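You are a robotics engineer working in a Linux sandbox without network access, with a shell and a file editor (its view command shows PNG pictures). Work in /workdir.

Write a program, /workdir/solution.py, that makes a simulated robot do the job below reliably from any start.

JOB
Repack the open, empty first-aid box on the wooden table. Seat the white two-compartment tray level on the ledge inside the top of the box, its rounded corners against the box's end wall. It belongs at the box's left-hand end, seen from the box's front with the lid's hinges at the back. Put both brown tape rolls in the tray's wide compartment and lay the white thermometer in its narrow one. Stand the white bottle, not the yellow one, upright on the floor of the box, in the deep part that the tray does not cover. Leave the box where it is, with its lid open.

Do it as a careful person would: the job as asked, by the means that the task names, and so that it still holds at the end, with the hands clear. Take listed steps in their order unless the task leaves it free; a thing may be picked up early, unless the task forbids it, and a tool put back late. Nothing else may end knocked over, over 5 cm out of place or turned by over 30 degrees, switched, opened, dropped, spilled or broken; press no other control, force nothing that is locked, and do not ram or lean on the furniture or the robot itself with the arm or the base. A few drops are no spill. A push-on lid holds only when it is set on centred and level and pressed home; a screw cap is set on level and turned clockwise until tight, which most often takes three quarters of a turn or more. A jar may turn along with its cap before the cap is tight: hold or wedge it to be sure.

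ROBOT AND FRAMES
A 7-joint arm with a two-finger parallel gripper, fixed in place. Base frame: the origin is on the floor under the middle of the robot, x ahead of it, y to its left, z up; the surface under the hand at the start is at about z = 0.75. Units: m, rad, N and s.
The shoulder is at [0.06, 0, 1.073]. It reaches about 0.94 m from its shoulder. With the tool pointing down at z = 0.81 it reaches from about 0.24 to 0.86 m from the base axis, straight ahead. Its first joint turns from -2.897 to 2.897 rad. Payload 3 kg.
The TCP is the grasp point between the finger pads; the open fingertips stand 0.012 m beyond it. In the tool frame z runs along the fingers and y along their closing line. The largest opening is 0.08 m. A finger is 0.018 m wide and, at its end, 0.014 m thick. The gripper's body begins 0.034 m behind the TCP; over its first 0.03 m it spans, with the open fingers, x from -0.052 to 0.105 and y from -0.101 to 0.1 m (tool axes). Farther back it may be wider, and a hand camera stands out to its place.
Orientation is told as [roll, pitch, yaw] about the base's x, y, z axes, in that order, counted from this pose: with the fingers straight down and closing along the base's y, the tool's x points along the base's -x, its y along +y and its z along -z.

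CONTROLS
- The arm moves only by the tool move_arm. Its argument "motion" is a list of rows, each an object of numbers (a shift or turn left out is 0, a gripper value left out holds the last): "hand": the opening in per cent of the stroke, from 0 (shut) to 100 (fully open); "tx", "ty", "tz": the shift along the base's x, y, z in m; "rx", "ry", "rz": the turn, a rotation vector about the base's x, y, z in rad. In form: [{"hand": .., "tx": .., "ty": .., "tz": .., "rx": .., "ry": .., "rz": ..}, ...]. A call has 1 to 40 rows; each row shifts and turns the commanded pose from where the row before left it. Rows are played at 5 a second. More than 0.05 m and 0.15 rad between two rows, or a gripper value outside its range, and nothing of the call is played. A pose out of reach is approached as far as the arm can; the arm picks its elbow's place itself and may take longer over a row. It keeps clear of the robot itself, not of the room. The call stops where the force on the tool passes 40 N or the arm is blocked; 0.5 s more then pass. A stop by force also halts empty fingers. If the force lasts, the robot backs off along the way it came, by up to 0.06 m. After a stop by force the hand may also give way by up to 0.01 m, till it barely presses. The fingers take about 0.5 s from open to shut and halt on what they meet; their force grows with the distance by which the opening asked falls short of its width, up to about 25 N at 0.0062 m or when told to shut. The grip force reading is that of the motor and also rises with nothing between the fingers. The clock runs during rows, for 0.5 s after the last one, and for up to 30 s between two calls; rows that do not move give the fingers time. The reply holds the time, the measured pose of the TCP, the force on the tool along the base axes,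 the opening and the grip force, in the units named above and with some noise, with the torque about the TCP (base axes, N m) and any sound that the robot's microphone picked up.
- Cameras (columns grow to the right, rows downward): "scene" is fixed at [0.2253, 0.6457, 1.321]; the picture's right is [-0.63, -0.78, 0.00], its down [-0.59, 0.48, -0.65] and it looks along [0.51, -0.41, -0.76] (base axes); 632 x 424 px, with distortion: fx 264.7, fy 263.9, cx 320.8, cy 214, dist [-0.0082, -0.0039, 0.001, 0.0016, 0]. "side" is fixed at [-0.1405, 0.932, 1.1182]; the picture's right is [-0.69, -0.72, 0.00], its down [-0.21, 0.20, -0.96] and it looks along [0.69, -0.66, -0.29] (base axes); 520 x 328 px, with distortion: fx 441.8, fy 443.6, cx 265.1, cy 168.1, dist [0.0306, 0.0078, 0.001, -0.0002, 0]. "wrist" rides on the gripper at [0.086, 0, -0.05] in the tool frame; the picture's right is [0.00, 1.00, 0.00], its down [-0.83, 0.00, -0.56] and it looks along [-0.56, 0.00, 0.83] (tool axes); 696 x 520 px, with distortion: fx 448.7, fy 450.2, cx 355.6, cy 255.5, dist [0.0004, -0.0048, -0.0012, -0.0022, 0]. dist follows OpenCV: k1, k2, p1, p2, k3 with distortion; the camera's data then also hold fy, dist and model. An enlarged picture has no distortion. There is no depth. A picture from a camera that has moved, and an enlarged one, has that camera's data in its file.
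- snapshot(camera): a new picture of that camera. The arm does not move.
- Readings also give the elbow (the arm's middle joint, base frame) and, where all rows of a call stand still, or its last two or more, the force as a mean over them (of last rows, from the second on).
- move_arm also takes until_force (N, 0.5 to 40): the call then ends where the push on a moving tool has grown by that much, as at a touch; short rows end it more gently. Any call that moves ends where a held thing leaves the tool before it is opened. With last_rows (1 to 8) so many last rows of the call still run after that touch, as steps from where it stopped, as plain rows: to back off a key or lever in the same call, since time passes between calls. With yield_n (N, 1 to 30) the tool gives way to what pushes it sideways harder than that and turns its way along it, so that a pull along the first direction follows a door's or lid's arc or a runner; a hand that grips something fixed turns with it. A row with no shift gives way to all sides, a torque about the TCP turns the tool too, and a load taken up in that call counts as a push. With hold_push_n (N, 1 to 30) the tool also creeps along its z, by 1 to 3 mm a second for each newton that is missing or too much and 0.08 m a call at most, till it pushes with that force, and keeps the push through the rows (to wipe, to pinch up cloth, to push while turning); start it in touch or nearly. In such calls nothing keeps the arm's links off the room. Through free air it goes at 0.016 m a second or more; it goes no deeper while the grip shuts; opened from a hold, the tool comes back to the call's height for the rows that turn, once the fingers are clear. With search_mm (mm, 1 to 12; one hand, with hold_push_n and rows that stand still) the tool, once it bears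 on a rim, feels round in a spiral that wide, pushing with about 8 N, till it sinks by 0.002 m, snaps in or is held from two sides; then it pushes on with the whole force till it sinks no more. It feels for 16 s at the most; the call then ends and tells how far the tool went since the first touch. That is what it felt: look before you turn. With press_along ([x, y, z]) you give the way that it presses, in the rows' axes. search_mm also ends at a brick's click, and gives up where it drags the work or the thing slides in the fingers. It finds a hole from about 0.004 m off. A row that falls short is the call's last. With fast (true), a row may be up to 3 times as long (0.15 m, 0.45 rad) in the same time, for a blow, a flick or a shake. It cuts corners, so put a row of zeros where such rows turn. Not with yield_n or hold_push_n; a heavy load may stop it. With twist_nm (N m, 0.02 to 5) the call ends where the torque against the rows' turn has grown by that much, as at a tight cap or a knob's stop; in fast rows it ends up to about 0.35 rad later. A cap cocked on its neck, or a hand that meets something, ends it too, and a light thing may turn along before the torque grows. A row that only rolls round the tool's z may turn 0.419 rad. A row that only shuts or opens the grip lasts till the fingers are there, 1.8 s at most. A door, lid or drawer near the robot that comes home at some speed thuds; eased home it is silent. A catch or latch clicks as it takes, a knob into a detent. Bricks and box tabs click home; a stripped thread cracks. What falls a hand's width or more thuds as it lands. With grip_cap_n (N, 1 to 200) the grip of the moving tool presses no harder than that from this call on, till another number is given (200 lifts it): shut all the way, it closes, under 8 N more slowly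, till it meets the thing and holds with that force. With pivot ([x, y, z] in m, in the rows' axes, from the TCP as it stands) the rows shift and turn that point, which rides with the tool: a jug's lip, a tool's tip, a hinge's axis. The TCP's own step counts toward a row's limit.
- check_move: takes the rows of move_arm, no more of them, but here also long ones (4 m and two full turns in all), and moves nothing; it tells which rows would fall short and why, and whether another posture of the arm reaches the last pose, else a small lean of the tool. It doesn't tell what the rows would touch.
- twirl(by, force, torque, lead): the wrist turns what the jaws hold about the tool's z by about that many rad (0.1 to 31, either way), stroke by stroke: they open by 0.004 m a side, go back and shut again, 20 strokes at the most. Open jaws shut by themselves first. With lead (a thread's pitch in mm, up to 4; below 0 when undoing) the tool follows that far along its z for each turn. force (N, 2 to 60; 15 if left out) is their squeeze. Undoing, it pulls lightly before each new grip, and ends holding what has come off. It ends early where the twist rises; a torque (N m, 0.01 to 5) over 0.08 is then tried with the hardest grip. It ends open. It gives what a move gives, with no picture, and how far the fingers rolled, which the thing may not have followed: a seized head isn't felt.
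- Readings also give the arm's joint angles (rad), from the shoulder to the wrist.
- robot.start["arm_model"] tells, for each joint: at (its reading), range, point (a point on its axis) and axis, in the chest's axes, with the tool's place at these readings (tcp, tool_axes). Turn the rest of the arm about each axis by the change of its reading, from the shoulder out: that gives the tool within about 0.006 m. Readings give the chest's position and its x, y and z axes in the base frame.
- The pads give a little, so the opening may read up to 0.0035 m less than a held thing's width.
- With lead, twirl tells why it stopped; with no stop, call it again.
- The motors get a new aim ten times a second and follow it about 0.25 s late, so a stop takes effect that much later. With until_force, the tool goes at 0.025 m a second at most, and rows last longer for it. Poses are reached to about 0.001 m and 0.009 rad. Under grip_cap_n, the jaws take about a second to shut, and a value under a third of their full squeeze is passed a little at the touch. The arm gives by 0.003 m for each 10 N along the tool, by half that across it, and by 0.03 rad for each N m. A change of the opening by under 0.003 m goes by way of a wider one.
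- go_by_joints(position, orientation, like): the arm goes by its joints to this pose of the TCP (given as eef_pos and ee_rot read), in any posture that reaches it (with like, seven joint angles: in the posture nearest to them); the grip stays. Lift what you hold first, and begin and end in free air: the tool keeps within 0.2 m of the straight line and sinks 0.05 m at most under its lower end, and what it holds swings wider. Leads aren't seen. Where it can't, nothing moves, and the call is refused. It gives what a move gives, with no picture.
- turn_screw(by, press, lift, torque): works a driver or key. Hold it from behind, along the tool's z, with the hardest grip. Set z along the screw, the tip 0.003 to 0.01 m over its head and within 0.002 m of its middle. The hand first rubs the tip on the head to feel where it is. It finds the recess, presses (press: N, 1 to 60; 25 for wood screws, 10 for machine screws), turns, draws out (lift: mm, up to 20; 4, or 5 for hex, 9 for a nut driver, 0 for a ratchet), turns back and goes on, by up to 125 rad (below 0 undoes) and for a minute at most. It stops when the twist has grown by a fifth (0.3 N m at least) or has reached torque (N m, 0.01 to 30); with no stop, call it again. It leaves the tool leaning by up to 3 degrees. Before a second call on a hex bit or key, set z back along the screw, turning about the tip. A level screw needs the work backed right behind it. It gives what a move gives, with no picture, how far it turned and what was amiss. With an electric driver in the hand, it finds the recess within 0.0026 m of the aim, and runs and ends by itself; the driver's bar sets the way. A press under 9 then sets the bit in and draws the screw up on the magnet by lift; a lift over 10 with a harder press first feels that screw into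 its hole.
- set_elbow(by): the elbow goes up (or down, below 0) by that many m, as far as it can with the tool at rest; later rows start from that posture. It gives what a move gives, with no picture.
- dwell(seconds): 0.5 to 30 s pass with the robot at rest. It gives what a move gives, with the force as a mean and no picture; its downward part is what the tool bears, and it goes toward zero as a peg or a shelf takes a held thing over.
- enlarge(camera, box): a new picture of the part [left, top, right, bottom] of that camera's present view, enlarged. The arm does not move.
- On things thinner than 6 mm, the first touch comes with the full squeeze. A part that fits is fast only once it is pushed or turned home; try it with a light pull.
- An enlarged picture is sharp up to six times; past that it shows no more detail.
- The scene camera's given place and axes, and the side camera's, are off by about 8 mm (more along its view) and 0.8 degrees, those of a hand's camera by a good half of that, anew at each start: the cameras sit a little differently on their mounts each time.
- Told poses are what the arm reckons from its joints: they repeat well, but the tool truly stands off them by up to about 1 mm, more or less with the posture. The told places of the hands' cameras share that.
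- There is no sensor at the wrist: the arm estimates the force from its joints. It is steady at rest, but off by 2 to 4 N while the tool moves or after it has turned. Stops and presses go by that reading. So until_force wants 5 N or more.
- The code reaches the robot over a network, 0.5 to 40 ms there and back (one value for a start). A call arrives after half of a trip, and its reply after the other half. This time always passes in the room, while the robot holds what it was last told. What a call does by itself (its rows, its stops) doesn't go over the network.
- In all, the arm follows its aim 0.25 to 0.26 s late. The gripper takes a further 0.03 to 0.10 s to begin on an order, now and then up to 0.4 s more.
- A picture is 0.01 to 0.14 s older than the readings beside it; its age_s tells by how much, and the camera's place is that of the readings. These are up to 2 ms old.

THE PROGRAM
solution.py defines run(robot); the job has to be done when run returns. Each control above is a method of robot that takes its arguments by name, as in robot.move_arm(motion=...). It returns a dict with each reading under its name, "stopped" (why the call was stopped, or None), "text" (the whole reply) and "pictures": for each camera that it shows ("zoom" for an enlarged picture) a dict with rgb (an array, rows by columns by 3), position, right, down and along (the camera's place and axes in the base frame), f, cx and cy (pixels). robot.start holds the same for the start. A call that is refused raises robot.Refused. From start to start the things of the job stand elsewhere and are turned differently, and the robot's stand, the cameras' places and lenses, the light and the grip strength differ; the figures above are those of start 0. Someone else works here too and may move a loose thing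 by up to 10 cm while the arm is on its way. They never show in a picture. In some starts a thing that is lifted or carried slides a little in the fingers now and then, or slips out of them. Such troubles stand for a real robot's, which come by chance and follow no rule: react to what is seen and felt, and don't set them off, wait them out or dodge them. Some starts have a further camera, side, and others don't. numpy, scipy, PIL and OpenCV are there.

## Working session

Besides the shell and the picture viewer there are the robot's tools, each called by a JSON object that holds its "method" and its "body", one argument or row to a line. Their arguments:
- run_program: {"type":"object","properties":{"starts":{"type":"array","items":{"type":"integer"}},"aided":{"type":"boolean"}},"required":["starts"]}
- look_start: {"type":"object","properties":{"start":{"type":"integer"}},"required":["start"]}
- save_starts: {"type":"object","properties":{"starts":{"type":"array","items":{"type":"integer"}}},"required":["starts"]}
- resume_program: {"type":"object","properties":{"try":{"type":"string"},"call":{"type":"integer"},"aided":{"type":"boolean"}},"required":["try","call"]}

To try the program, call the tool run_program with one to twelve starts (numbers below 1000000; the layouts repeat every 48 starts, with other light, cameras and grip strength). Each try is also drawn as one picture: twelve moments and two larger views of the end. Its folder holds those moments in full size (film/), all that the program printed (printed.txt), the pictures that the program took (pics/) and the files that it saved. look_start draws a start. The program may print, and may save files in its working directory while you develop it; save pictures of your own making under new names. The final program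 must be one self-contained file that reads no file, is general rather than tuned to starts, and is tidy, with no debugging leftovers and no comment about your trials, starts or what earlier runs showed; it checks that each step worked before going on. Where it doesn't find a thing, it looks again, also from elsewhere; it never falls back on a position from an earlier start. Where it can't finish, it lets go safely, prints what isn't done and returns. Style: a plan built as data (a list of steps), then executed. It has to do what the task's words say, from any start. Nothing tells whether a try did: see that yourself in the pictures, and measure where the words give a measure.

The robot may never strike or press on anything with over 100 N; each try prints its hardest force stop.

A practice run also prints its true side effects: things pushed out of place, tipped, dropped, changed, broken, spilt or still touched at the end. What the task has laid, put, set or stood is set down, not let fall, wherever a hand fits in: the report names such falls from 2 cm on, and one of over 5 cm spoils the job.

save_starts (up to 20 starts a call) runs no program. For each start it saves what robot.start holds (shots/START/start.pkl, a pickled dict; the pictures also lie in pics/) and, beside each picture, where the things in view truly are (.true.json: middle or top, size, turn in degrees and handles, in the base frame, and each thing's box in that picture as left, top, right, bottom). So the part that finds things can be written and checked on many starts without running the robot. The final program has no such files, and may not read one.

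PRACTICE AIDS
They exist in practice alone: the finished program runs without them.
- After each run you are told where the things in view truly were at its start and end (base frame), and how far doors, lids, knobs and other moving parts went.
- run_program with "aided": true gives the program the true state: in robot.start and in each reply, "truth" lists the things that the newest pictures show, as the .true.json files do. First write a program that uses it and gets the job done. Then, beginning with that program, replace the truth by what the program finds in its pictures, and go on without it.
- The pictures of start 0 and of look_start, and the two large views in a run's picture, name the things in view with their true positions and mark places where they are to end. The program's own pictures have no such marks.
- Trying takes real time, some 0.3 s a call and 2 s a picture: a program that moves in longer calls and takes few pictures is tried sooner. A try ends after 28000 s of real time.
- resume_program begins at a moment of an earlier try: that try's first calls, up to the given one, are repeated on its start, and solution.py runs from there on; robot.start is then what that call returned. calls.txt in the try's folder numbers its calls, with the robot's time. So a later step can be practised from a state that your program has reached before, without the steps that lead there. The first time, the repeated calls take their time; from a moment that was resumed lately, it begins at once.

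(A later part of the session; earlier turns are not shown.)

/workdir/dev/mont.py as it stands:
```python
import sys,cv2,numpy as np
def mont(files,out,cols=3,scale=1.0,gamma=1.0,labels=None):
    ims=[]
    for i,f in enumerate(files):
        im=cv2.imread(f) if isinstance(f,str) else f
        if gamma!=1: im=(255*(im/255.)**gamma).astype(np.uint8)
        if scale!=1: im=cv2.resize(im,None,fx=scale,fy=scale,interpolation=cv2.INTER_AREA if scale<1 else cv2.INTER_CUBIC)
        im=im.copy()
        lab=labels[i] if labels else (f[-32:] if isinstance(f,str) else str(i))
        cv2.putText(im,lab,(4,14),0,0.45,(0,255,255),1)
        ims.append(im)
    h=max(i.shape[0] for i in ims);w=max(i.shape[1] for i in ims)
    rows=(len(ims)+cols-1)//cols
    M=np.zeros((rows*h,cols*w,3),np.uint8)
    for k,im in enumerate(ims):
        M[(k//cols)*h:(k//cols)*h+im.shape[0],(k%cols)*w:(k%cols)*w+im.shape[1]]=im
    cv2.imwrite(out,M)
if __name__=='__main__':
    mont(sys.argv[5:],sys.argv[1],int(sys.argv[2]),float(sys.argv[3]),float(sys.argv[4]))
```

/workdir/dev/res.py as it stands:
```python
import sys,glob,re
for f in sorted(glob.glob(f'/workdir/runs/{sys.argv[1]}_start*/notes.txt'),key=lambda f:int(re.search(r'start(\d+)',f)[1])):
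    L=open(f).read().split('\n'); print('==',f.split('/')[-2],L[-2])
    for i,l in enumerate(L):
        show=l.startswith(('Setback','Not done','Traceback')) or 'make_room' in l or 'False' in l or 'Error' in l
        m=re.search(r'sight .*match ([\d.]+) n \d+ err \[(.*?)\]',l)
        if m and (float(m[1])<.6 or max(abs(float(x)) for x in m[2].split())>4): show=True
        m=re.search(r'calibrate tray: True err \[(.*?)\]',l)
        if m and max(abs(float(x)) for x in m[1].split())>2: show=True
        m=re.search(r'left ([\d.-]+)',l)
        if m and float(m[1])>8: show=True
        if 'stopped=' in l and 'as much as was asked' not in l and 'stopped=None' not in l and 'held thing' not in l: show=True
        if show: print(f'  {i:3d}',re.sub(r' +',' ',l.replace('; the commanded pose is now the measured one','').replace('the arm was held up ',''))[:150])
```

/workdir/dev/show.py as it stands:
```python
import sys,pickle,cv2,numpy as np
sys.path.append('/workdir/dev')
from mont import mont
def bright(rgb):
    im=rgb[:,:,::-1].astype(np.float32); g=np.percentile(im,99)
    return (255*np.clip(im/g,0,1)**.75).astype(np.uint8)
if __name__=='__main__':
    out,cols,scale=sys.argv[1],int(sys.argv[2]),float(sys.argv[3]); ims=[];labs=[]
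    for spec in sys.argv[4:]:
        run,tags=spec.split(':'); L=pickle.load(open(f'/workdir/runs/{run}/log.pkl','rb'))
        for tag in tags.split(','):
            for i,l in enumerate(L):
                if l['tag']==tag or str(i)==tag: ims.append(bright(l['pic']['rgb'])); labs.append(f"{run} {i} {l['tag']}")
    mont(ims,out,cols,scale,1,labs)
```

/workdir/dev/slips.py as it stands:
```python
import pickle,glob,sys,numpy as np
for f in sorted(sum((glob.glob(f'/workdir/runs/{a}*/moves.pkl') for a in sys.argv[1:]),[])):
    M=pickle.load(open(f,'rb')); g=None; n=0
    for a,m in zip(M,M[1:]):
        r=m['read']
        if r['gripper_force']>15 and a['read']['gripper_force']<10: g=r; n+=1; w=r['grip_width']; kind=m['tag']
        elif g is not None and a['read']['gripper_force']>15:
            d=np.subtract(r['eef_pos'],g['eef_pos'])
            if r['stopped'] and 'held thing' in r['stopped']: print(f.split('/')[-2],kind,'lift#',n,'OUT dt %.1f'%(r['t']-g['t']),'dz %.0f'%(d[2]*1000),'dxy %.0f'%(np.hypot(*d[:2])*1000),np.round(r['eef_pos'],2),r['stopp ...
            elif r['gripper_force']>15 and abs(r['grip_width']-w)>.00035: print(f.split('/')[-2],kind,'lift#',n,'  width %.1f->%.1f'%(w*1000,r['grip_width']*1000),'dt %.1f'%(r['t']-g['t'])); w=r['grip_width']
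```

{"method": "run_program", "body": {
  "starts": [51,5,6,7,9,10,11,12,14,16,17,19],
  "aided": true
}}

```text
start 51: the program ran to its end; ended at 350 s after 220 calls; force stops 0; side effects: none; picture: runs/016_start51/film.png
truly, at the start (base frame, m): lift-out tray middle [0.569, 0.208, 0.766], turned 81.0 degrees; first-aid box ledge top [0.777, 0.244, 0.814], turned -89.0 degrees; plaster tape roll middle [0.607, 0.485, 0.762], turned -46.0 degrees; wide tray well top [0.566, 0.188, 0.753], turned 81.0 degrees; plaster tape roll middle [0.326, 0.406, 0.762], turned 68.0 degrees; digital thermometer middle [0.341, 0.505, 0.755], turned -176.0 degrees; narrow tray well top [0.575, 0.247, 0.753], turned 81.0 degrees; alcohol bottle middle [0.415, 0.431, 0.806], turned -28.0 degrees; bottle cap middle [0.415, 0.431, 0.857], turned -28.0 degrees; thermometer button middle [0.394, 0.508, 0.762], slid to -0.0 (shut 0.0, open 0.001); long gauze roll middle [0.669, 0.39, 0.763]; short gauze roll middle [0.702, 0.342, 0.764]; long wrapped bandage middle [0.517, 0.034, 0.762]; first-aid box middle [0.78, 0.189, 0.802], turned -89.0 degrees
truly, at the end (base frame, m): lift-out tray middle [0.778, 0.245, 0.831], turned -89.0 degrees; first-aid box ledge top [0.778, 0.246, 0.814], turned -90.0 degrees; plaster tape roll middle [0.743, 0.266, 0.83], turned 88.0 degrees; wide tray well top [0.778, 0.265, 0.817], turned -89.0 degrees; plaster tape roll middle [0.796, 0.268, 0.83], turned 60.0 degrees; digital thermometer middle [0.778, 0.205, 0.823], turned -179.0 degrees; narrow tray well top [0.779, 0.205, 0.817], turned -89.0 degrees; alcohol bottle middle [0.778, 0.134, 0.809], turned -68.0 degrees; long wrapped bandage middle [0.517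, 0.034, 0.762]; bottle cap middle [0.778, 0.134, 0.86], turned -68.0 degrees; torn foil wrapper middle [0.612, -0.019, 0.753], its own corners [[0.592, 0.051, 0.75], [0.531, -0.009, 0.762], [0.636, -0.099, 0.77], [0.684, -0.028, 0.759]], 100% lying open; torn paper sleeve middle [0.641, 0.014, 0.754], its own corners [[0.612, 0.038, 0.754], [0.63, -0.018, 0.759], [0.674, -0.008, 0.765], [0.654, 0.048, 0.76]], 100% lying open; paper scrap middle [0.578, -0.083, 0.754], its own corners [[0.557, -0.089, 0.75], [0.589, -0.102, 0.75], [0.593, -0.08, 0.755], [0.568, -0.064, 0.75]], 100% lying open; paper scrap middle [0.737, 0.054, 0.753], its own corners [[0.738, 0.077, 0.751], [0.717, 0.049, 0.751], [0.735, 0.032, 0.753], [0.754, 0.059, 0.75]], 100% lying open; bottle cap middle [0.76, -0.093, 0.839], turned -58.0 degrees; first-aid box middle [0.78, 0.191, 0.802], turned -90.0 degrees
truly, parts that move: thermometer button slides from 0 (shut) to 1 (open) mm: -0 at the start, -0 to -0 on the way, -0 at the end; clear case lid turns from 0 (shut) to 95 (open) degrees: -0 at the start, -0 to -0 on the way, -0 at the end; red latch turns from 0 (shut) to 70 (open) degrees: 70.7 at the start, 70.7 to 70.7 on the way, 70.7 at the end; first-aid box lid turns from 0 (shut) to 90 (open) degrees: 107.7 at the start, 107.7 to 108.2 on the way, 108.2 at the end; red carry handle turns from 0 (shut) to 90 (open) degrees: 0.3 at the start, 0.3 to 0.3 on the way, 0.3 at the end
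The box is packed.

start 5: the program did not end by itself; ended at 257 s after 159 calls; force stops 0; side effects: none; picture: runs/016_start5/film.png
truly, at the start (base frame, m): lift-out tray middle [0.515, 0.394, 0.766], turned -172.0 degrees; first-aid box ledge top [0.777, 0.294, 0.814], turned -89.0 degrees; plaster tape roll middle [0.472, 0.626, 0.762], turned 17.0 degrees; wide tray well top [0.535, 0.397, 0.753], turned -172.0 degrees; plaster tape roll middle [0.444, 0.169, 0.762], turned 16.0 degrees; digital thermometer middle [0.341, 0.362, 0.755], turned -118.0 degrees; narrow tray well top [0.475, 0.389, 0.753], turned -172.0 degrees; alcohol bottle middle [0.251, 0.4, 0.806], turned -43.0 degrees; clear case lid middle [0.56, -0.148, 0.778], turned to -0.0 degrees (shut 0.0, open 95.0); iodine swab sachet middle [0.57, -0.131, 0.758]; clear plastic case middle [0.559, -0.148, 0.761], turned -118.0 degrees; alcohol swab sachet middle [0.546, -0.173, 0.756]; paper scrap middle [0.578, -0.033, 0.754], its own corners [[0.557, -0.039, 0.75], [0.589, -0.052, 0.75], [0.593, -0.03, 0.755], [0.568, -0.014, 0.75]], 100% lying open; alcohol swab sachet middle [0.575, -0.125, 0.756]; long wrapped bandage middle [0.516, 0.084, 0.762]; cough syrup carton middle [0.615, -0.184, 0.771], turned -28.0 degrees
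truly, at the end (base frame, m): lift-out tray middle [0.777, 0.295, 0.831], turned -89.0 degrees; first-aid box ledge top [0.776, 0.296, 0.814], turned -90.0 degrees; plaster tape roll middle [0.741, 0.316, 0.83], turned -27.0 degrees; wide tray well top [0.776, 0.315, 0.817], turned -89.0 degrees; plaster tape roll middle [0.794, 0.317, 0.83], turned 153.0 degrees; digital thermometer middle [0.776, 0.254, 0.823], turned -179.0 degrees; alcohol bottle middle [0.251, 0.4, 0.806], turned -43.0 degrees; bottle cap middle [0.251, 0.4, 0.857], turned -43.0 degrees; long wrapped bandage middle [0.516, 0.084, 0.762]
truly, parts that move: clear case lid turns from 0 (shut) to 95 (open) degrees: -0 at the start, -0 to -0 on the way, -0 at the end; thermometer button slides from 0 (shut) to 1 (open) mm: -0 at the start, -0 to -0 on the way, -0 at the end; red latch turns from 0 (shut) to 70 (open) degrees: 70.7 at the start, 70.7 to 70.7 on the way, 70.7 at the end; first-aid box lid turns from 0 (shut) to 90 (open) degrees: 107.7 at the start, 107.7 to 108.5 on the way, 108.5 at the end; red carry handle turns from 0 (shut) to 90 (open) degrees: 0.3 at the start, 0.3 to 0.3 on the way, 0.3 at the end

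start 6: the program ran to its end; ended at 365 s after 219 calls; force stops 0; side effects: none; picture: runs/016_start6/film.png
truly, at the start (base frame, m): lift-out tray middle [0.58, 0.286, 0.766], turned -99.0 degrees; first-aid box ledge top [0.827, 0.294, 0.814], turned -89.0 degrees; plaster tape roll middle [0.622, 0.529, 0.762], turned 178.0 degrees; wide tray well top [0.583, 0.306, 0.753], turned -99.0 degrees; plaster tape roll middle [0.309, 0.31, 0.762], turned 31.0 degrees; digital thermometer middle [0.426, 0.582, 0.755], turned -58.0 degrees; narrow tray well top [0.574, 0.246, 0.753], turned -99.0 degrees; alcohol bottle middle [0.374, 0.475, 0.806], turned -27.0 degrees; first-aid box well top [0.829, 0.183, 0.753], turned -89.0 degrees; bottle cap middle [0.374, 0.475, 0.857], turned -27.0 degrees; thermometer button middle [0.398, 0.627, 0.762], slid to -0.0 (shut 0.0, open 0.001)
truly, at the end (base frame, m): lift-out tray middle [0.826, 0.292, 0.831], turned -90.0 degrees; first-aid box ledge top [0.827, 0.296, 0.814], turned -90.0 degrees; plaster tape roll middle [0.784, 0.313, 0.83], turned 165.0 degrees; wide tray well top [0.826, 0.312, 0.817], turned -90.0 degrees; plaster tape roll middle [0.837, 0.312, 0.83], turned -159.0 degrees; digital thermometer middle [0.83, 0.252, 0.823], turned -179.0 degrees; narrow tray well top [0.826, 0.252, 0.817], turned -90.0 degrees; alcohol bottle middle [0.825, 0.192, 0.809], turned -169.0 degrees; long wrapped bandage middle [0.567, 0.084, 0.762]; torn foil wrapper middle [0.662, 0.031, 0.753], its own corners [[0.642, 0.101, 0.75], [0.581, 0.041, 0.762], [0.686, -0.049, 0.77], [0.734, 0.022, 0.759]], 100% lying open; paper scrap middle [0.628, -0.033, 0.754], its own corners [[0.607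, -0.039, 0.75], [0.639, -0.052, 0.75], [0.643, -0.03, 0.755], [0.618, -0.014, 0.75]], 100% lying open; torn paper sleeve middle [0.691, 0.064, 0.754], its own corners [[0.662, 0.088, 0.754], [0.68, 0.032, 0.759], [0.724, 0.042, 0.765], [0.704, 0.097, 0.76]], 100% lying open; bottle cap middle [0.825, 0.192, 0.86], turned -169.0 degrees; clear case lid middle [0.609, -0.148, 0.778], turned to -0.0 degrees (shut 0.0, open 95.0)
truly, parts that move: thermometer button slides from 0 (shut) to 1 (open) mm: -0 at the start, -0 to -0 on the way, -0 at the end; first-aid box lid turns from 0 (shut) to 90 (open) degrees: 107.7 at the start, 107.7 to 109.1 on the way, 108.7 at the end; red carry handle turns from 0 (shut) to 90 (open) degrees: 0.3 at the start, 0.3 to 0.4 on the way, 0.4 at the end; clear case lid turns from 0 (shut) to 95 (open) degrees: -0 at the start, -0 to -0 on the way, -0 at the end
The box is packed.

start 7: the program ran to its end; ended at 314 s after 190 calls; force stops 0; side effects: none; picture: runs/016_start7/film.png
truly, at the start (base frame, m): lift-out tray middle [0.54, 0.27, 0.766], turned -90.0 degrees; first-aid box ledge top [0.777, 0.294, 0.814], turned -89.0 degrees; plaster tape roll middle [0.556, 0.4, 0.762], turned 23.0 degrees; wide tray well top [0.54, 0.29, 0.753], turned -90.0 degrees; plaster tape roll middle [0.317, 0.455, 0.762], turned -6.0 degrees; digital thermometer middle [0.425, 0.481, 0.755], turned 59.0 degrees; narrow tray well top [0.54, 0.23, 0.753], turned -90.0 degrees; alcohol bottle middle [0.42, 0.153, 0.806], turned -143.0 degrees; clear case lid middle [0.559, -0.148, 0.778], turned to -0.0 degrees (shut 0.0, open 95.0); bottle cap middle [0.42, 0.153, 0.857], turned -143.0 degrees; paper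 scrap middle [0.578, -0.033, 0.754], its own corners [[0.557, -0.039, 0.75], [0.589, -0.052, 0.75], [0.593, -0.03, 0.755], [0.568, -0.014, 0.75]], 100% lying open; iodine swab sachet middle [0.57, -0.131, 0.758]; alcohol swab sachet middle [0.575, -0.125, 0.756]; clear plastic case middle [0.559, -0.148, 0.761], turned -118.0 degrees; alcohol swab sachet middle [0.546, -0.173, 0.756]; carton flap middle [0.649, -0.121, 0.771], turned to -0.0 degrees (shut 0.0, open 88.0)
truly, at the end (base frame, m): lift-out tray middle [0.777, 0.293, 0.831], turned -89.0 degrees; first-aid box ledge top [0.777, 0.295, 0.814], turned -90.0 degrees; plaster tape roll middle [0.741, 0.315, 0.83], turned -20.0 degrees; wide tray well top [0.776, 0.313, 0.817], turned -89.0 degrees; plaster tape roll middle [0.795, 0.316, 0.83], turned 147.0 degrees; digital thermometer middle [0.777, 0.253, 0.823], turned -180.0 degrees; narrow tray well top [0.777, 0.253, 0.817], turned -89.0 degrees; alcohol bottle middle [0.777, 0.183, 0.809], turned -3.0 degrees; long wrapped bandage middle [0.517, 0.084, 0.762]; torn foil wrapper middle [0.612, 0.031, 0.753], its own corners [[0.592, 0.101, 0.75], [0.531, 0.041, 0.762], [0.636, -0.049, 0.77], [0.684, 0.022, 0.759]], 100% lying open; torn paper sleeve middle [0.641, 0.064, 0.754], its own corners [[0.612, 0.088, 0.754], [0.63, 0.032, 0.759], [0.674, 0.042, 0.765], [0.654, 0.098, 0.76]], 100% lying open; paper scrap middle [0.578, -0.033, 0.754], its own corners [[0.557, -0.039, 0.75], [0.589, -0.052, 0.75], [0.593, -0.03, 0.755], [0.568, -0.014, 0.75]], 100% lying open; bottle cap middle [0.777, 0.183, 0.86], turned -3.0 degrees; bottle cap middle [0.76, -0.043, 0.839], turned -58.0 degrees; clear case lid middle [0.559, -0.148, 0.778], turned to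 -0.0 degrees (shut 0.0, open 95.0); short wrapped bandage middle [0.671, -0.055, 0.763]
truly, parts that move: clear case lid turns from 0 (shut) to 95 (open) degrees: -0 at the start, -0 to -0 on the way, -0 at the end; carton flap turns from 0 (shut) to 88 (open) degrees: -0 at the start, -0 to -0 on the way, -0 at the end; thermometer button slides from 0 (shut) to 1 (open) mm: -0 at the start, -0 to -0 on the way, -0 at the end; red latch turns from 0 (shut) to 70 (open) degrees: 70.7 at the start, 70.7 to 70.7 on the way, 70.7 at the end; first-aid box lid turns from 0 (shut) to 90 (open) degrees: 107.7 at the start, 107.7 to 108.2 on the way, 108.2 at the end; red carry handle turns from 0 (shut) to 90 (open) degrees: 0.3 at the start, 0.3 to 0.3 on the way, 0.3 at the end
The box is packed.

start 9: the program ran to its end; ended at 305 s after 185 calls; force stops 0; side effects: none; picture: runs/016_start9/film.png
truly, at the start (base frame, m): lift-out tray middle [0.559, 0.284, 0.766], turned -117.0 degrees; first-aid box ledge top [0.777, 0.294, 0.814], turned -89.0 degrees; plaster tape roll middle [0.624, 0.527, 0.762], turned 56.0 degrees; wide tray well top [0.568, 0.302, 0.753], turned -117.0 degrees; plaster tape roll middle [0.396, 0.479, 0.762], turned 22.0 degrees; digital thermometer middle [0.327, 0.643, 0.755], turned 101.0 degrees; narrow tray well top [0.541, 0.248, 0.753], turned -117.0 degrees; alcohol bottle middle [0.38, 0.072, 0.806], turned 96.0 degrees; bottle cap middle [0.38, 0.072, 0.857], turned 96.0 degrees; long wrapped bandage middle [0.517, 0.084, 0.762]; torn paper sleeve middle [0.641, 0.064, 0.754], its own corners [[0.612, 0.088, 0.754], [0.63, 0.032, 0.759], [0.674, 0.042, 0.765], [0.654, 0.098, 0.76]], 100%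 lying open; torn foil wrapper middle [0.612, 0.031, 0.753], its own corners [[0.592, 0.101, 0.75], [0.531, 0.041, 0.762], [0.636, -0.049, 0.77], [0.684, 0.022, 0.759]], 100% lying open
truly, at the end (base frame, m): lift-out tray middle [0.777, 0.295, 0.831], turned -89.0 degrees; first-aid box ledge top [0.777, 0.296, 0.814], turned -90.0 degrees; plaster tape roll middle [0.742, 0.316, 0.83], turned 173.0 degrees; wide tray well top [0.777, 0.315, 0.817], turned -89.0 degrees; plaster tape roll middle [0.796, 0.317, 0.83], turned -164.0 degrees; digital thermometer middle [0.777, 0.255, 0.823], turned 1.0 degrees; narrow tray well top [0.778, 0.255, 0.817], turned -89.0 degrees; alcohol bottle middle [0.778, 0.184, 0.809], turned -126.0 degrees; long wrapped bandage middle [0.517, 0.084, 0.762]; torn foil wrapper middle [0.612, 0.031, 0.753], its own corners [[0.592, 0.101, 0.75], [0.531, 0.041, 0.762], [0.636, -0.049, 0.77], [0.684, 0.022, 0.759]], 100% lying open; torn paper sleeve middle [0.641, 0.064, 0.754], its own corners [[0.612, 0.088, 0.754], [0.63, 0.032, 0.759], [0.674, 0.042, 0.765], [0.654, 0.098, 0.76]], 100% lying open; thermometer button middle [0.724, 0.255, 0.829], slid to -0.0 (shut 0.0, open 0.001); paper scrap middle [0.578, -0.033, 0.754], its own corners [[0.557, -0.039, 0.75], [0.589, -0.052, 0.75], [0.593, -0.03, 0.755], [0.568, -0.014, 0.75]], 100% lying open; bottle cap middle [0.778, 0.184, 0.86], turned -126.0 degrees; bottle cap middle [0.76, -0.043, 0.839], turned -58.0 degrees; clear case lid middle [0.559, -0.148, 0.778], turned to -0.0 degrees (shut 0.0, open 95.0)
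truly, parts that move: clear case lid turns from 0 (shut) to 95 (open) degrees: -0 at the start, -0 to -0 on the way, -0 at the end; red latch turns from 0 (shut) to 70 (open) degrees: 70.7 at the start, 70.7 to 70.7 on the way, 70.7 at the end; first-aid box lid turns from 0 (shut) to 90 (open) degrees: 107.7 at the start, 107.7 to 108.7 on the way, 108.7 at the end; red carry handle turns from 0 (shut) to 90 (open) degrees: 0.3 at the start, 0.3 to 0.4 on the way, 0.4 at the end; thermometer button slides from 0 (shut) to 1 (open) mm: -0 at the start, -0 to -0 on the way, -0 at the end
The box is packed.

start 10: the program ran to its end; ended at 303 s after 190 calls; force stops 0; side effects: none; picture: runs/016_start10/film.png
truly, at the start (base frame, m): lift-out tray middle [0.557, 0.248, 0.766], turned -43.0 degrees; first-aid box ledge top [0.777, 0.294, 0.814], turned -89.0 degrees; plaster tape roll middle [0.47, 0.566, 0.762], turned -51.0 degrees; wide tray well top [0.542, 0.262, 0.753], turned -43.0 degrees; plaster tape roll middle [0.288, 0.183, 0.762], turned 65.0 degrees; digital thermometer middle [0.239, 0.464, 0.755], turned -52.0 degrees; narrow tray well top [0.586, 0.221, 0.753], turned -43.0 degrees; alcohol bottle middle [0.278, 0.292, 0.806], turned 1.0 degrees; first-aid box well top [0.779, 0.183, 0.753], turned -89.0 degrees; long wrapped bandage middle [0.516, 0.084, 0.762]; torn foil wrapper middle [0.612, 0.031, 0.753], its own corners [[0.592, 0.102, 0.75], [0.531, 0.041, 0.762], [0.636, -0.049, 0.77], [0.684, 0.022, 0.759]], 100% lying open; paper scrap middle [0.578, -0.033, 0.754], its own corners [[0.557, -0.039, 0.75], [0.589, -0.052, 0.75], [0.593, -0.03, 0.755], [0.568, -0.014, 0.75]], 100% lying open; bottle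 cap middle [0.76, -0.043, 0.839], turned -58.0 degrees; torn paper sleeve middle [0.641, 0.064, 0.754], its own corners [[0.612, 0.088, 0.754], [0.63, 0.032, 0.759], [0.674, 0.042, 0.765], [0.654, 0.098, 0.76]], 100% lying open; clear case lid middle [0.56, -0.148, 0.778], turned to -0.0 degrees (shut 0.0, open 95.0); short wrapped bandage middle [0.671, -0.055, 0.763]
truly, at the end (base frame, m): lift-out tray middle [0.776, 0.294, 0.831], turned -90.0 degrees; first-aid box ledge top [0.776, 0.295, 0.814], turned -90.0 degrees; plaster tape roll middle [0.739, 0.317, 0.83], turned -97.0 degrees; wide tray well top [0.776, 0.314, 0.817], turned -90.0 degrees; plaster tape roll middle [0.794, 0.316, 0.83], turned -122.0 degrees; digital thermometer middle [0.776, 0.254, 0.823], turned -180.0 degrees; narrow tray well top [0.776, 0.254, 0.817], turned -90.0 degrees; alcohol bottle middle [0.778, 0.183, 0.809], turned 128.0 degrees; long wrapped bandage middle [0.516, 0.084, 0.762]; torn foil wrapper middle [0.612, 0.031, 0.753], its own corners [[0.592, 0.102, 0.75], [0.531, 0.041, 0.762], [0.636, -0.049, 0.77], [0.684, 0.022, 0.759]], 100% lying open; torn paper sleeve middle [0.641, 0.064, 0.754], its own corners [[0.612, 0.088, 0.754], [0.63, 0.032, 0.759], [0.674, 0.042, 0.765], [0.654, 0.098, 0.76]], 100% lying open; paper scrap middle [0.578, -0.033, 0.754], its own corners [[0.557, -0.039, 0.75], [0.589, -0.052, 0.75], [0.593, -0.03, 0.755], [0.568, -0.014, 0.75]], 100% lying open; bottle cap middle [0.778, 0.183, 0.86], turned 128.0 degrees; bottle cap middle [0.76, -0.043, 0.839], turned -58.0 degrees; clear case lid middle [0.56, -0.148, 0.778], turned to -0.0 degrees (shut 0.0, open 95.0); short wrapped bandage middle [0.671, -0.055, 0.763]
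truly, parts that move: clear case lid turns from 0 (shut) to 95 (open) degrees: -0 at the start, -0 to -0 on the way, -0 at the end; thermometer button slides from 0 (shut) to 1 (open) mm: -0 at the start, -0 to -0 on the way, -0 at the end; red latch turns from 0 (shut) to 70 (open) degrees: 70.7 at the start, 70.7 to 70.7 on the way, 70.7 at the end; first-aid box lid turns from 0 (shut) to 90 (open) degrees: 107.7 at the start, 107.7 to 108.5 on the way, 108.5 at the end; red carry handle turns from 0 (shut) to 90 (open) degrees: 0.3 at the start, 0.3 to 0.4 on the way, 0.4 at the end
The box is packed.

start 11: the program ran to its end; ended at 320 s after 188 calls; force stops 0; side effects: none; picture: runs/016_start11/film.png
truly, at the start (base frame, m): lift-out tray middle [0.539, 0.359, 0.766], turned 90.0 degrees; first-aid box ledge top [0.777, 0.344, 0.814], turned -89.0 degrees; plaster tape roll middle [0.578, 0.508, 0.762], turned 152.0 degrees; wide tray well top [0.539, 0.339, 0.753], turned 90.0 degrees; plaster tape roll middle [0.355, 0.281, 0.762], turned 105.0 degrees; digital thermometer middle [0.455, 0.561, 0.755], turned 40.0 degrees; narrow tray well top [0.539, 0.399, 0.753], turned 90.0 degrees; alcohol bottle middle [0.412, 0.117, 0.806], turned -89.0 degrees; first-aid box well top [0.779, 0.233, 0.753], turned -89.0 degrees; bottle cap middle [0.412, 0.117, 0.857], turned -89.0 degrees; thermometer button middle [0.414, 0.526, 0.762], slid to -0.0 (shut 0.0, open 0.001)
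truly, at the end (base frame, m): lift-out tray middle [0.777, 0.344, 0.831], turned -89.0 degrees; first-aid box ledge top [0.778, 0.346, 0.814], turned -90.0 degrees; plaster tape roll middle [0.795, 0.366, 0.83], turned -161.0 degrees; wide tray well top [0.777, 0.364, 0.817], turned -89.0 degrees; plaster tape roll middle [0.741, 0.366, 0.83], turned -140.0 degrees; digital thermometer middle [0.778, 0.305, 0.823], turned -179.0 degrees; narrow tray well top [0.778, 0.304, 0.817], turned -89.0 degrees; alcohol bottle middle [0.779, 0.234, 0.809], turned 45.0 degrees; long wrapped bandage middle [0.516, 0.134, 0.762]; torn foil wrapper middle [0.612, 0.081, 0.753], its own corners [[0.592, 0.152, 0.75], [0.531, 0.091, 0.762], [0.636, 0.001, 0.77], [0.684, 0.072, 0.759]], 100% lying open; paper scrap middle [0.578, 0.017, 0.754], its own corners [[0.557, 0.011, 0.75], [0.589, -0.002, 0.75], [0.593, 0.02, 0.755], [0.568, 0.036, 0.75]], 100% lying open; torn paper sleeve middle [0.641, 0.114, 0.754], its own corners [[0.612, 0.138, 0.754], [0.63, 0.082, 0.759], [0.674, 0.092, 0.765], [0.654, 0.148, 0.76]], 100% lying open; bottle cap middle [0.779, 0.234, 0.86], turned 45.0 degrees; clear case lid middle [0.56, -0.098, 0.778], turned to -0.0 degrees (shut 0.0, open 95.0); bottle cap middle [0.76, 0.007, 0.839], turned -58.0 degrees; alcohol swab sachet middle [0.575, -0.075, 0.756]
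truly, parts that move: thermometer button slides from 0 (shut) to 1 (open) mm: -0 at the start, -0 to -0 on the way, -0 at the end; clear case lid turns from 0 (shut) to 95 (open) degrees: -0 at the start, -0 to -0 on the way, -0 at the end; red latch turns from 0 (shut) to 70 (open) degrees: 70.7 at the start, 70.7 to 70.7 on the way, 70.7 at the end; first-aid box lid turns from 0 (shut) to 90 (open) degrees: 107.7 at the start, 107.7 to 108.2 on the way, 108.2 at the end; red carry handle turns from 0 (shut) to 90 (open) degrees: 0.3 at the start, 0.3 to 0.4 on the way, 0.4 at the end
The box is packed.

start 12: the program did not end by itself; ended at 122 s after 75 calls; force stops 0; side effects: none; picture: runs/016_start12/film.png
truly, at the start (base frame, m): lift-out tray middle [0.52, 0.256, 0.766], turned 111.0 degrees; first-aid box ledge top [0.777, 0.294, 0.814], turned -89.0 degrees; plaster tape roll middle [0.548, 0.588, 0.762], turned -41.0 degrees; wide tray well top [0.527, 0.237, 0.753], turned 111.0 degrees; plaster tape roll middle [0.447, 0.538, 0.762], turned 164.0 degrees; digital thermometer middle [0.337, 0.619, 0.755], turned -118.0 degrees; narrow tray well top [0.506, 0.293, 0.753], turned 111.0 degrees; alcohol bottle middle [0.287, 0.417, 0.806], turned 35.0 degrees; bottle cap middle [0.287, 0.417, 0.857], turned 35.0 degrees; long wrapped bandage middle [0.517, 0.084, 0.762]
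truly, at the end (base frame, m): lift-out tray middle [0.458, 0.285, 0.766], turned 114.0 degrees; first-aid box ledge top [0.777, 0.294, 0.814], turned -89.0 degrees; plaster tape roll middle [0.548, 0.588, 0.762], turned -41.0 degrees; wide tray well top [0.466, 0.266, 0.753], turned 114.0 degrees; plaster tape roll middle [0.447, 0.538, 0.762], turned 164.0 degrees; digital thermometer middle [0.337, 0.619, 0.755], turned -118.0 degrees; narrow tray well top [0.442, 0.321, 0.753], turned 114.0 degrees; alcohol bottle middle [0.287, 0.417, 0.806], turned 35.0 degrees; bottle cap middle [0.287, 0.417, 0.857], turned 35.0 degrees; long wrapped bandage middle [0.517, 0.084, 0.762]; long gauze roll middle [0.669, 0.44, 0.763]; short gauze roll middle [0.702, 0.392, 0.764]; torn paper sleeve middle [0.641, 0.064, 0.754], its own corners [[0.612, 0.088, 0.754], [0.63, 0.032, 0.759], [0.674, 0.042, 0.765], [0.654, 0.098, 0.76]], 100% lying open; torn foil wrapper middle [0.612, 0.031, 0.753], its own corners [[0.592, 0.101, 0.75], [0.531, 0.041, 0.762], [0.636, -0.049, 0.77], [0.684, 0.022, 0.759]], 100% lying open; first-aid box middle [0.78, 0.239, 0.802], turned -89.0 degrees; paper scrap middle [0.737, 0.104, 0.753], its own corners [[0.738, 0.127, 0.751], [0.717, 0.099, 0.751], [0.735, 0.082, 0.753], [0.754, 0.109, 0.75]], 100% lying open
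truly, parts that move: clear case lid turns from 0 (shut) to 95 (open) degrees: -0 at the start, -0 to -0 on the way, -0 at the end; red latch turns from 0 (shut) to 70 (open) degrees: 70.7 at the start, 70.7 to 70.7 on the way, 70.7 at the end; first-aid box lid turns from 0 (shut) to 90 (open) degrees: 107.7 at the start, 107.7 to 107.7 on the way, 107.7 at the end; red carry handle turns from 0 (shut) to 90 (open) degrees: 0.3 at the start, 0.3 to 0.3 on the way, 0.3 at the end; thermometer button slides from 0 (shut) to 1 (open) mm: -0 at the start, -0 to -0 on the way, -0 at the end

start 14: the program ran to its end; ended at 311 s after 191 calls; force stops 0; side effects: none; picture: runs/016_start14/film.png
truly, at the start (base frame, m): lift-out tray middle [0.532, 0.236, 0.766], turned -15.0 degrees; first-aid box ledge top [0.827, 0.244, 0.814], turned -89.0 degrees; plaster tape roll middle [0.542, 0.601, 0.762], turned -101.0 degrees; wide tray well top [0.513, 0.241, 0.753], turned -15.0 degrees; plaster tape roll middle [0.286, 0.32, 0.762], turned 26.0 degrees; digital thermometer middle [0.405, 0.584, 0.755], turned 81.0 degrees; narrow tray well top [0.571, 0.226, 0.753], turned -15.0 degrees; alcohol bottle middle [0.459, 0.419, 0.806], turned 151.0 degrees; bottle cap middle [0.459, 0.419, 0.857], turned 151.0 degrees; thermometer button middle [0.396, 0.532, 0.762], slid to -0.0 (shut 0.0, open 0.001)
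truly, at the end (base frame, m): lift-out tray middle [0.827, 0.243, 0.831], turned -90.0 degrees; first-aid box ledge top [0.827, 0.245, 0.814], turned -90.0 degrees; plaster tape roll middle [0.792, 0.265, 0.83], turned 172.0 degrees; wide tray well top [0.827, 0.263, 0.817], turned -90.0 degrees; plaster tape roll middle [0.84, 0.265, 0.83], turned -138.0 degrees; digital thermometer middle [0.827, 0.203, 0.823], turned -179.0 degrees; narrow tray well top [0.827, 0.203, 0.817], turned -90.0 degrees; alcohol bottle middle [0.829, 0.132, 0.809], turned -72.0 degrees; long wrapped bandage middle [0.567, 0.034, 0.762]; torn foil wrapper middle [0.662, -0.019, 0.753], its own corners [[0.642, 0.051, 0.75], [0.581, -0.009, 0.762], [0.686, -0.099, 0.77], [0.734, -0.028, 0.759]], 100% lying open; torn paper sleeve middle [0.691, 0.014, 0.754], its own corners [[0.662, 0.038, 0.754], [0.68, -0.018, 0.759], [0.724, -0.008, 0.765], [0.704, 0.047, 0.76]], 100% lying open; paper scrap middle [0.628, -0.083, 0.754], its own corners [[0.607, -0.089, 0.75], [0.639, -0.102, 0.75], [0.643, -0.08, 0.755], [0.618, -0.064, 0.75]], 100% lying open; bottle cap middle [0.829, 0.132, 0.86], turned -72.0 degrees
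truly, parts that move: thermometer button slides from 0 (shut) to 1 (open) mm: -0 at the start, -0 to -0 on the way, -0 at the end; clear case lid turns from 0 (shut) to 95 (open) degrees: -0 at the start, -0 to -0 on the way, -0 at the end; red latch turns from 0 (shut) to 70 (open) degrees: 70.7 at the start, 70.7 to 70.7 on the way, 70.7 at the end; first-aid box lid turns from 0 (shut) to 90 (open) degrees: 107.7 at the start, 107.7 to 107.9 on the way, 107.9 at the end; red carry handle turns from 0 (shut) to 90 (open) degrees: 0.3 at the start, 0.3 to 0.4 on the way, 0.4 at the end
The box is packed.

start 16: the program ran to its end; ended at 331 s after 186 calls; force stops 0; side effects: none; picture: runs/016_start16/film.png
truly, at the start (base frame, m): lift-out tray middle [0.5, 0.421, 0.766], turned -87.0 degrees; first-aid box ledge top [0.624, 0.616, 0.814], turned -44.0 degrees; plaster tape roll middle [0.387, 0.582, 0.762], turned 40.0 degrees; wide tray well top [0.499, 0.441, 0.753], turned -87.0 degrees; plaster tape roll middle [0.073, 0.372, 0.762], turned 129.0 degrees; digital thermometer middle [0.149, 0.608, 0.755], turned 144.0 degrees; narrow tray well top [0.502, 0.381, 0.753], turned -87.0 degrees; alcohol bottle middle [0.45, 0.118, 0.806], turned 177.0 degrees; first-aid box well top [0.704, 0.539, 0.753], turned -44.0 degrees; thermometer button middle [0.192, 0.577, 0.762], slid to -0.0 (shut 0.0, open 0.001); bottle cap middle [0.45, 0.118, 0.857], turned 177.0 degrees; long gauze roll middle [0.444, 0.643, 0.763]
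truly, at the end (base frame, m): lift-out tray middle [0.623, 0.617, 0.831], turned -45.0 degrees; first-aid box ledge top [0.622, 0.618, 0.814], turned -45.0 degrees; plaster tape roll middle [0.616, 0.643, 0.83], turned -141.0 degrees; wide tray well top [0.609, 0.632, 0.817], turned -45.0 degrees; plaster tape roll middle [0.583, 0.608, 0.83], turned -91.0 degrees; digital thermometer middle [0.651, 0.59, 0.823], turned -135.0 degrees; narrow tray well top [0.652, 0.589, 0.817], turned -45.0 degrees; alcohol bottle middle [0.703, 0.539, 0.809], turned -7.0 degrees; long wrapped bandage middle [0.588, 0.284, 0.762]
truly, parts that move: thermometer button slides from 0 (shut) to 1 (open) mm: -0 at the start, -0 to -0 on the way, -0 at the end; red latch turns from 0 (shut) to 70 (open) degrees: 70.7 at the start, 70.7 to 70.7 on the way, 70.7 at the end; first-aid box lid turns from 0 (shut) to 90 (open) degrees: 107.7 at the start, 107.6 to 108.3 on the way, 108.3 at the end; red carry handle turns from 0 (shut) to 90 (open) degrees: 0.3 at the start, 0.3 to 0.4 on the way, 0.4 at the end; clear case lid turns from 0 (shut) to 95 (open) degrees: -0 at the start, -0 to -0 on the way, -0 at the end
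The box is packed.

start 17: the program ran to its end; ended at 307 s after 184 calls; force stops 0; side effects: none; picture: runs/016_start17/film.png
truly, at the start (base frame, m): lift-out tray middle [0.6, 0.2, 0.766], turned -92.0 degrees; first-aid box ledge top [0.827, 0.244, 0.814], turned -89.0 degrees; plaster tape roll middle [0.669, 0.497, 0.762], turned -40.0 degrees; wide tray well top [0.601, 0.22, 0.753], turned -92.0 degrees; plaster tape roll middle [0.326, 0.284, 0.762], turned -35.0 degrees; digital thermometer middle [0.386, 0.404, 0.755], turned -77.0 degrees; narrow tray well top [0.599, 0.16, 0.753], turned -92.0 degrees; alcohol bottle middle [0.359, 0.089, 0.806], turned 132.0 degrees; first-aid box well top [0.829, 0.133, 0.753], turned -89.0 degrees; bottle cap middle [0.359, 0.089, 0.857], turned 132.0 degrees; long wrapped bandage middle [0.567, 0.034, 0.762]; clear case lid middle [0.609, -0.198, 0.778], turned to -0.0 degrees (shut 0.0, open 95.0); paper scrap middle [0.628, -0.083, 0.754], its own corners [[0.607, -0.089, 0.75], [0.639, -0.102, 0.75], [0.643, -0.08, 0.755], [0.618, -0.064, 0.75]], 100% lying open; iodine swab sachet middle [0.62, -0.181, 0.758]; clear plastic case middle [0.609, -0.198, 0.761], turned -118.0 degrees; alcohol swab sachet middle [0.625, -0.175, 0.756]
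truly, at the end (base frame, m): lift-out tray middle [0.827, 0.243, 0.831], turned -89.0 degrees; first-aid box ledge top [0.827, 0.245, 0.814], turned -90.0 degrees; plaster tape roll middle [0.791, 0.264, 0.83], turned -119.0 degrees; wide tray well top [0.827, 0.263, 0.817], turned -89.0 degrees; plaster tape roll middle [0.839, 0.264, 0.83], turned 151.0 degrees; digital thermometer middle [0.828, 0.202, 0.823], turned -179.0 degrees; narrow tray well top [0.828, 0.203, 0.817], turned -89.0 degrees; alcohol bottle middle [0.829, 0.131, 0.809], turned -98.0 degrees; first-aid box well top [0.828, 0.134, 0.753], turned -90.0 degrees; long wrapped bandage middle [0.567, 0.034, 0.762]; torn foil wrapper middle [0.662, -0.019, 0.753], its own corners [[0.642, 0.051, 0.75], [0.581, -0.009, 0.762], [0.686, -0.099, 0.77], [0.734, -0.028, 0.759]], 100% lying open; torn paper sleeve middle [0.691, 0.014, 0.754], its own corners [[0.662, 0.038, 0.754], [0.68, -0.018, 0.759], [0.724, -0.008, 0.765], [0.704, 0.047, 0.76]], 100% lying open; paper scrap middle [0.628, -0.083, 0.754], its own corners [[0.607, -0.089, 0.75], [0.639, -0.102, 0.75], [0.643, -0.08, 0.755], [0.618, -0.064, 0.75]], 100% lying open; bottle cap middle [0.829, 0.131, 0.86], turned -98.0 degrees
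truly, parts that move: clear case lid turns from 0 (shut) to 95 (open) degrees: -0 at the start, -0 to -0 on the way, -0 at the end; thermometer button slides from 0 (shut) to 1 (open) mm: -0 at the start, -0 to -0 on the way, -0 at the end; red latch turns from 0 (shut) to 70 (open) degrees: 70.7 at the start, 70.7 to 70.7 on the way, 70.7 at the end; first-aid box lid turns from 0 (shut) to 90 (open) degrees: 107.7 at the start, 107.7 to 108 on the way, 108 at the end; red carry handle turns from 0 (shut) to 90 (open) degrees: 0.3 at the start, 0.3 to 0.4 on the way, 0.4 at the end
The box is packed.

start 19: the program ran to its end; ended at 390 s after 228 calls; force stops 0; side effects: none; picture: runs/016_start19/film.png
truly, at the start (base frame, m): lift-out tray middle [0.614, 0.307, 0.766], turned -24.0 degrees; first-aid box ledge top [0.827, 0.344, 0.814], turned -89.0 degrees; plaster tape roll middle [0.612, 0.654, 0.762], turned -50.0 degrees; wide tray well top [0.596, 0.315, 0.753], turned -24.0 degrees; plaster tape roll middle [0.358, 0.475, 0.762], turned 11.0 degrees; digital thermometer middle [0.345, 0.674, 0.755], turned 157.0 degrees; narrow tray well top [0.651, 0.291, 0.753], turned -24.0 degrees; alcohol bottle middle [0.349, 0.545, 0.806], turned 66.0 degrees; clear case lid middle [0.61, -0.098, 0.778], turned to -0.0 degrees (shut 0.0, open 95.0); alcohol swab sachet middle [0.596, -0.123, 0.756]; clear plastic case middle [0.609, -0.098, 0.761], turned -118.0 degrees; iodine swab sachet middle [0.62, -0.081, 0.758]; alcohol swab sachet middle [0.625, -0.075, 0.756]; long wrapped bandage middle [0.566, 0.134, 0.762]; paper scrap middle [0.628, 0.017, 0.754], its own corners [[0.607, 0.011, 0.75], [0.639, -0.002, 0.75],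 [0.643, 0.02, 0.755], [0.618, 0.036, 0.75]], 100% lying open; cough syrup carton middle [0.665, -0.134, 0.771], turned -28.0 degrees
truly, at the end (base frame, m): lift-out tray middle [0.828, 0.342, 0.831], turned -89.0 degrees; first-aid box ledge top [0.829, 0.345, 0.814], turned -90.0 degrees; plaster tape roll middle [0.816, 0.364, 0.83], turned -20.0 degrees; wide tray well top [0.828, 0.362, 0.817], turned -89.0 degrees; plaster tape roll middle [0.781, 0.363, 0.83], turned -141.0 degrees; digital thermometer middle [0.829, 0.301, 0.823], turned -179.0 degrees; narrow tray well top [0.828, 0.302, 0.817], turned -89.0 degrees; alcohol bottle middle [0.815, 0.221, 0.809], turned -115.0 degrees; long wrapped bandage middle [0.566, 0.134, 0.762]; paper scrap middle [0.628, 0.017, 0.754], its own corners [[0.607, 0.011, 0.75], [0.639, -0.002, 0.75], [0.643, 0.02, 0.755], [0.618, 0.036, 0.75]], 100% lying open; torn foil wrapper middle [0.662, 0.081, 0.753], its own corners [[0.642, 0.152, 0.75], [0.581, 0.091, 0.762], [0.686, 0.001, 0.77], [0.734, 0.072, 0.759]], 100% lying open; torn paper sleeve middle [0.691, 0.114, 0.754], its own corners [[0.662, 0.138, 0.754], [0.68, 0.082, 0.759], [0.724, 0.092, 0.765], [0.704, 0.148, 0.76]], 100% lying open; clear case lid middle [0.61, -0.098, 0.778], turned to -0.0 degrees (shut 0.0, open 95.0); bottle cap middle [0.815, 0.221, 0.86], turned -115.0 degrees; iodine swab sachet middle [0.62, -0.081, 0.758]; alcohol swab sachet middle [0.625, -0.075, 0.756]
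truly, parts that move: clear case lid turns from 0 (shut) to 95 (open) degrees: -0 at the start, -0 to -0 on the way, -0 at the end; red latch turns from 0 (shut) to 70 (open) degrees: 70.7 at the start, 70.7 to 70.7 on the way, 70.7 at the end; first-aid box lid turns from 0 (shut) to 90 (open) degrees: 107.7 at the start, 107.5 to 107.7 on the way, 107.7 at the end; red carry handle turns from 0 (shut) to 90 (open) degrees: 0.3 at the start, 0.3 to 0.4 on the way, 0.4 at the end; thermometer button slides from 0 (shut) to 1 (open) mm: -0 at the start, -0 to -0 on the way, -0 at the end
The box is packed.
```

```bash
cd /workdir && for s in 5 12; do ls runs/016_start$s; tail -n 7 runs/016_start$s/notes.txt | cut -c1-200; tail -n 5 runs/016_start$s/printed.txt; tail -n 2 runs/016_start$s/calls.txt; done; python3 dev/res.py 016; python3 dev/slips.py 016; free -m; nproc
```

```text
calls.txt
film
film.png
notes.txt
pics
printed.txt
solution.py
 156   249s p36  sight first roll roll: True match 0.97 n 1 err [ 0.5 -0.8 -0.5] tilt 0/0
 156   249s p36  sight second roll roll: True match 0.96 n 2 err [-0.4  0.7 -0.5] tilt 0/0
 156   249s p36  sight thermometer thermometer: True match 0.70 n 1 err [ 1.2 -1.2 -0.5] yaw 0.2 tilt 0/0
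 156   249s p36 best_move bottle: grip [  0.   0. 105.] z [ 0.  0. -1.] goal [77.7 18.3 75.3]
 156   249s p36 approach bottle
 156   249s p36  best_move bottle: grip [  0.   0. 105.] z [ 0.  0. -1.] goal [77.7 18.3 75.3]
 159   257s p37  sight bottle bottle: True match 0.78 n 1 err [-1.1 -0.3  2. ] tilt 0/0
158 256.9 s dwell
159 256.9 s snapshot
calls.txt
film
film.png
notes.txt
pics
printed.txt
solution.py
  62   108s p18 approach tray
  62   108s p18  best_move tray: grip [19.  0. 24.] z [ 0.   0.1 -1. ] goal [77.7 29.2 81.4]
  65   112s p19  sight tray tray: True match 0.97 n 2 err [-0.6 -0.1  0.5] yaw -0.1 tilt 0/0
  65   112s p19  best_move tray: grip [19.  0. 24.] z [ 0.   0.1 -1. ] goal [77.7 29.2 81.4]
  65   112s p19 take tray
  71   117s p20    unmoved? match 0.77/0.58 shift 0.6 n 204 err [-0.6 -0.1  0.5] yaw -0.1 tilt 0/0
  73   121s p20  feel_down : left -0.1 w 22.4
74 122.0 s dwell
75 122.0 s snapshot
== 016_start5  159   257s p37  sight bottle bottle: True match 0.78 n 1 err [-1.1 -0.3  2. ] tilt 0/0
== 016_start6 cpu 60.594844013
   44  78 133s p20 sight box box: True match 0.25 n 4 err [3.6 0.5 0. ] yaw 0.8 tilt 0/None
   74  134 208s p31 feel_down : left 9.7 w 33.7
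   98  166 260s p38 sight thermometer thermometer: True match 0.63 n 1 err [ 4.7 1.5 -0.5] yaw -0.2 tilt 0/0
  112 Setback: (stopped in row 18: the held thing left the tool).
  114  186 298s p43 sight bottle bottle: False 
  133  218 359s p50 sight thermometer thermometer: True match 0.63 n 2 err [ 5.2 1.6 -0.5] yaw -0.1 tilt 0/0
== 016_start7 cpu 54.462089347
   89  158 255s p36 sight thermometer thermometer: True match 0.78 n 1 err [ 6.5 -0.5 -0.5] yaw 0.6 tilt 0/0
  107  188 309s p42 sight thermometer thermometer: True match 0.77 n 2 err [ 6.5 -0.7 -0.5] yaw 0.6 tilt 0/0
== 016_start9 cpu 51.216486357
   39  69 122s p18 sight box box: True match 0.39 n 4 err [1.7 1.3 0. ] yaw 0.8 tilt 0/None
== 016_start10 cpu 55.945034816
   40  73 124s p19 sight box box: True match 0.51 n 4 err [-0.4 1.4 0. ] yaw 1.1 tilt 0/None
  110  188 298s p43 sight thermometer thermometer: True match 0.66 n 1 err [ 5.5 -0.3 -0.5] yaw 0.7 tilt 0/0
== 016_start11 cpu 54.30299195
   43  77 144s p20 sight box box: True match 0.36 n 4 err [1.2 0.6 0. ] yaw 0.7 tilt 0/None
   98  160 268s p38 sight thermometer thermometer: True match 0.79 n 1 err [ 5.5 -0.4 -0.5] yaw -0.0 tilt 0/0
  116  187 316s p44 sight thermometer thermometer: True match 0.79 n 2 err [ 5.6 -0.4 -0.5] yaw 0.0 tilt 0/0
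== 016_start12   73   121s p20  feel_down : left -0.1 w 22.4
   32 Setback: the tray has moved.
== 016_start14 cpu 51.188182799
== 016_start16 cpu 49.336087086
   39  67 127s p18 sight box box: True match 0.59 n 4 err [0.6 0.4 0. ] yaw 0.8 tilt 0/None
   54  97 179s p24 sight box box: True match 0.47 n 5 err [0.1 0.5 0. ] yaw 0.6 tilt 0/None
== 016_start17 cpu 50.487983572
   92  158 254s p37 sight thermometer thermometer: True match 0.68 n 1 err [ 4.8 -0.2 -0.5] yaw 0.2 tilt 0/0
== 016_start19 cpu 50.568991092
   30 Setback: the tray has moved.
   49  84 138s p21 sight box box: True match 0.31 n 5 err [ 2.2 -1.2 0. ] yaw 1.0 tilt 0/None
   86  138 225s p33 make_room thermometer
== 016_start51 cpu 55.232039204
   54  102 172s p24 sight box box: True match 0.39 n 5 err [1.7 0.4 0. ] yaw 0.5 tilt 0/None
   75  132 216s p30 make_room thermometer
016_start6 take tray lift# 1   width 2.4->2.0 dt 1.9
016_start6 take roll lift# 3   width 34.7->34.0 dt 1.5
016_start6 take bottle lift# 5 OUT dt 8.1 dz 128 dxy 522 [0.8  0.18 0.98] row 18:
               total        used        free      shared  buff/cache   available
Mem:            3987         359        3395          13         455        3627
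Swap:              0           0           0
2
```

```bash
cd /workdir && sed -n 100,135p runs/016_start6/notes.txt | cut -c1-170; python3 dev/show.py view/a.png 3 0.66 016_start6:41,42,43,44,45,49 016_start6:"held1 tray","held2 tray","held2 thermometer"
```

```text
 166   260s p38 best_move bottle: grip [  0.   0. 105.] z [ 0.  0. -1.] goal [81.3 18.1 75.3]
 166   260s p38 approach bottle
 166   260s p38  best_move bottle: grip [  0.   0. 105.] z [ 0.  0. -1.] goal [81.3 18.1 75.3]
 169   270s p39  sight bottle bottle: True match 0.72 n 1 err [ 0.7 -1.2  2. ] tilt 0/0
 169   270s p39  best_move bottle: grip [  0.   0. 105.] z [ 0.  0. -1.] goal [81.3 18.1 75.3]
 169   270s p39 take bottle
 172   274s p40    unmoved? match 0.88/0.43 shift 0.8 n 148 err [ 0.7 -1.2  2. ] tilt 0/0
 174   278s p40  feel_down : left 0.4 w 50.0
 176   279s p41    unmoved? match 0.84/0.36 shift 0.1 n 170 err [ 0.7 -1.2  2. ] tilt 0/0
 180   283s p42 set_down bottle
   [call 181 t=288.7] stopped=stopped in row 18: the held thing left the tool; the commanded pose is now the measured one force=[3.9, 3.8, -0.6] ['heard: thud']
 181   289s p42 put_back bottle
 181   289s p42 let_go bottle
Setback: the arm was held up (stopped in row 18: the held thing left the tool; the commanded pose is now the measured one).
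 183   292s p42 search bottle
 186   298s p43  sight bottle bottle: False 
 189   307s p44  sight bottle bottle: True match 0.80 n 1 err [ 1.  -0.6  2. ] tilt 0/0
 189   307s p44 best_move bottle: grip [  0.    0.  105.9] z [ 0.1  0.  -1. ] goal [82.7 18.1 75.3]
 189   307s p44 approach bottle
 189   307s p44  best_move bottle: grip [  0.    0.  105.9] z [ 0.1  0.  -1. ] goal [82.7 18.1 75.3]
 192   318s p45  sight bottle bottle: True match 0.71 n 2 err [ 1.2 -0.5  2. ] tilt 0/0
 192   318s p45  best_move bottle: grip [  0.    0.  105.9] z [ 0.1  0.  -1. ] goal [82.7 18.1 75.3]
 192   318s p45 take bottle
 197   324s p46    unmoved? match 0.76/0.43 shift 0.9 n 153 err [ 1.2 -0.5  2. ] tilt 0/0
 199   328s p46  feel_down : left 0.3 w 50.0
 201   329s p47    unmoved? match 0.49/0.36 shift 1.4 n 180 err [ 1.2 -0.5  2. ] tilt 0/0
 205   334s p48 set_down bottle
 213   349s p49  feel_down : left 3.5 w 24.5
 213   349s p49 let_go bottle
 215   354s p49 look_into_box 
 218   359s p50  sight box box: True match 0.75 n 8 err [1.6 0.  0. ] yaw -0.0 tilt 0/None
 218   359s p50  sight tray tray: True match 0.86 n 5 err [ 1.  -0.9 -0.5] yaw 0.1 tilt 0/0
 218   359s p50  sight first roll roll: True match 0.76 n 4 err [-0.5  1.9 -0.5] tilt 0/0
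 218   359s p50  sight second roll roll: True match 0.96 n 3 err [-0.5  1.6 -0.5] tilt 0/0
 218   359s p50  sight thermometer thermometer: True match 0.63 n 2 err [ 5.2  1.6 -0.5] yaw -0.1 tilt 0/0
 218   359s p50  sight bottle bottle: True match 0.81 n 1 err [1.6 0.4 2. ] tilt 0/0
```

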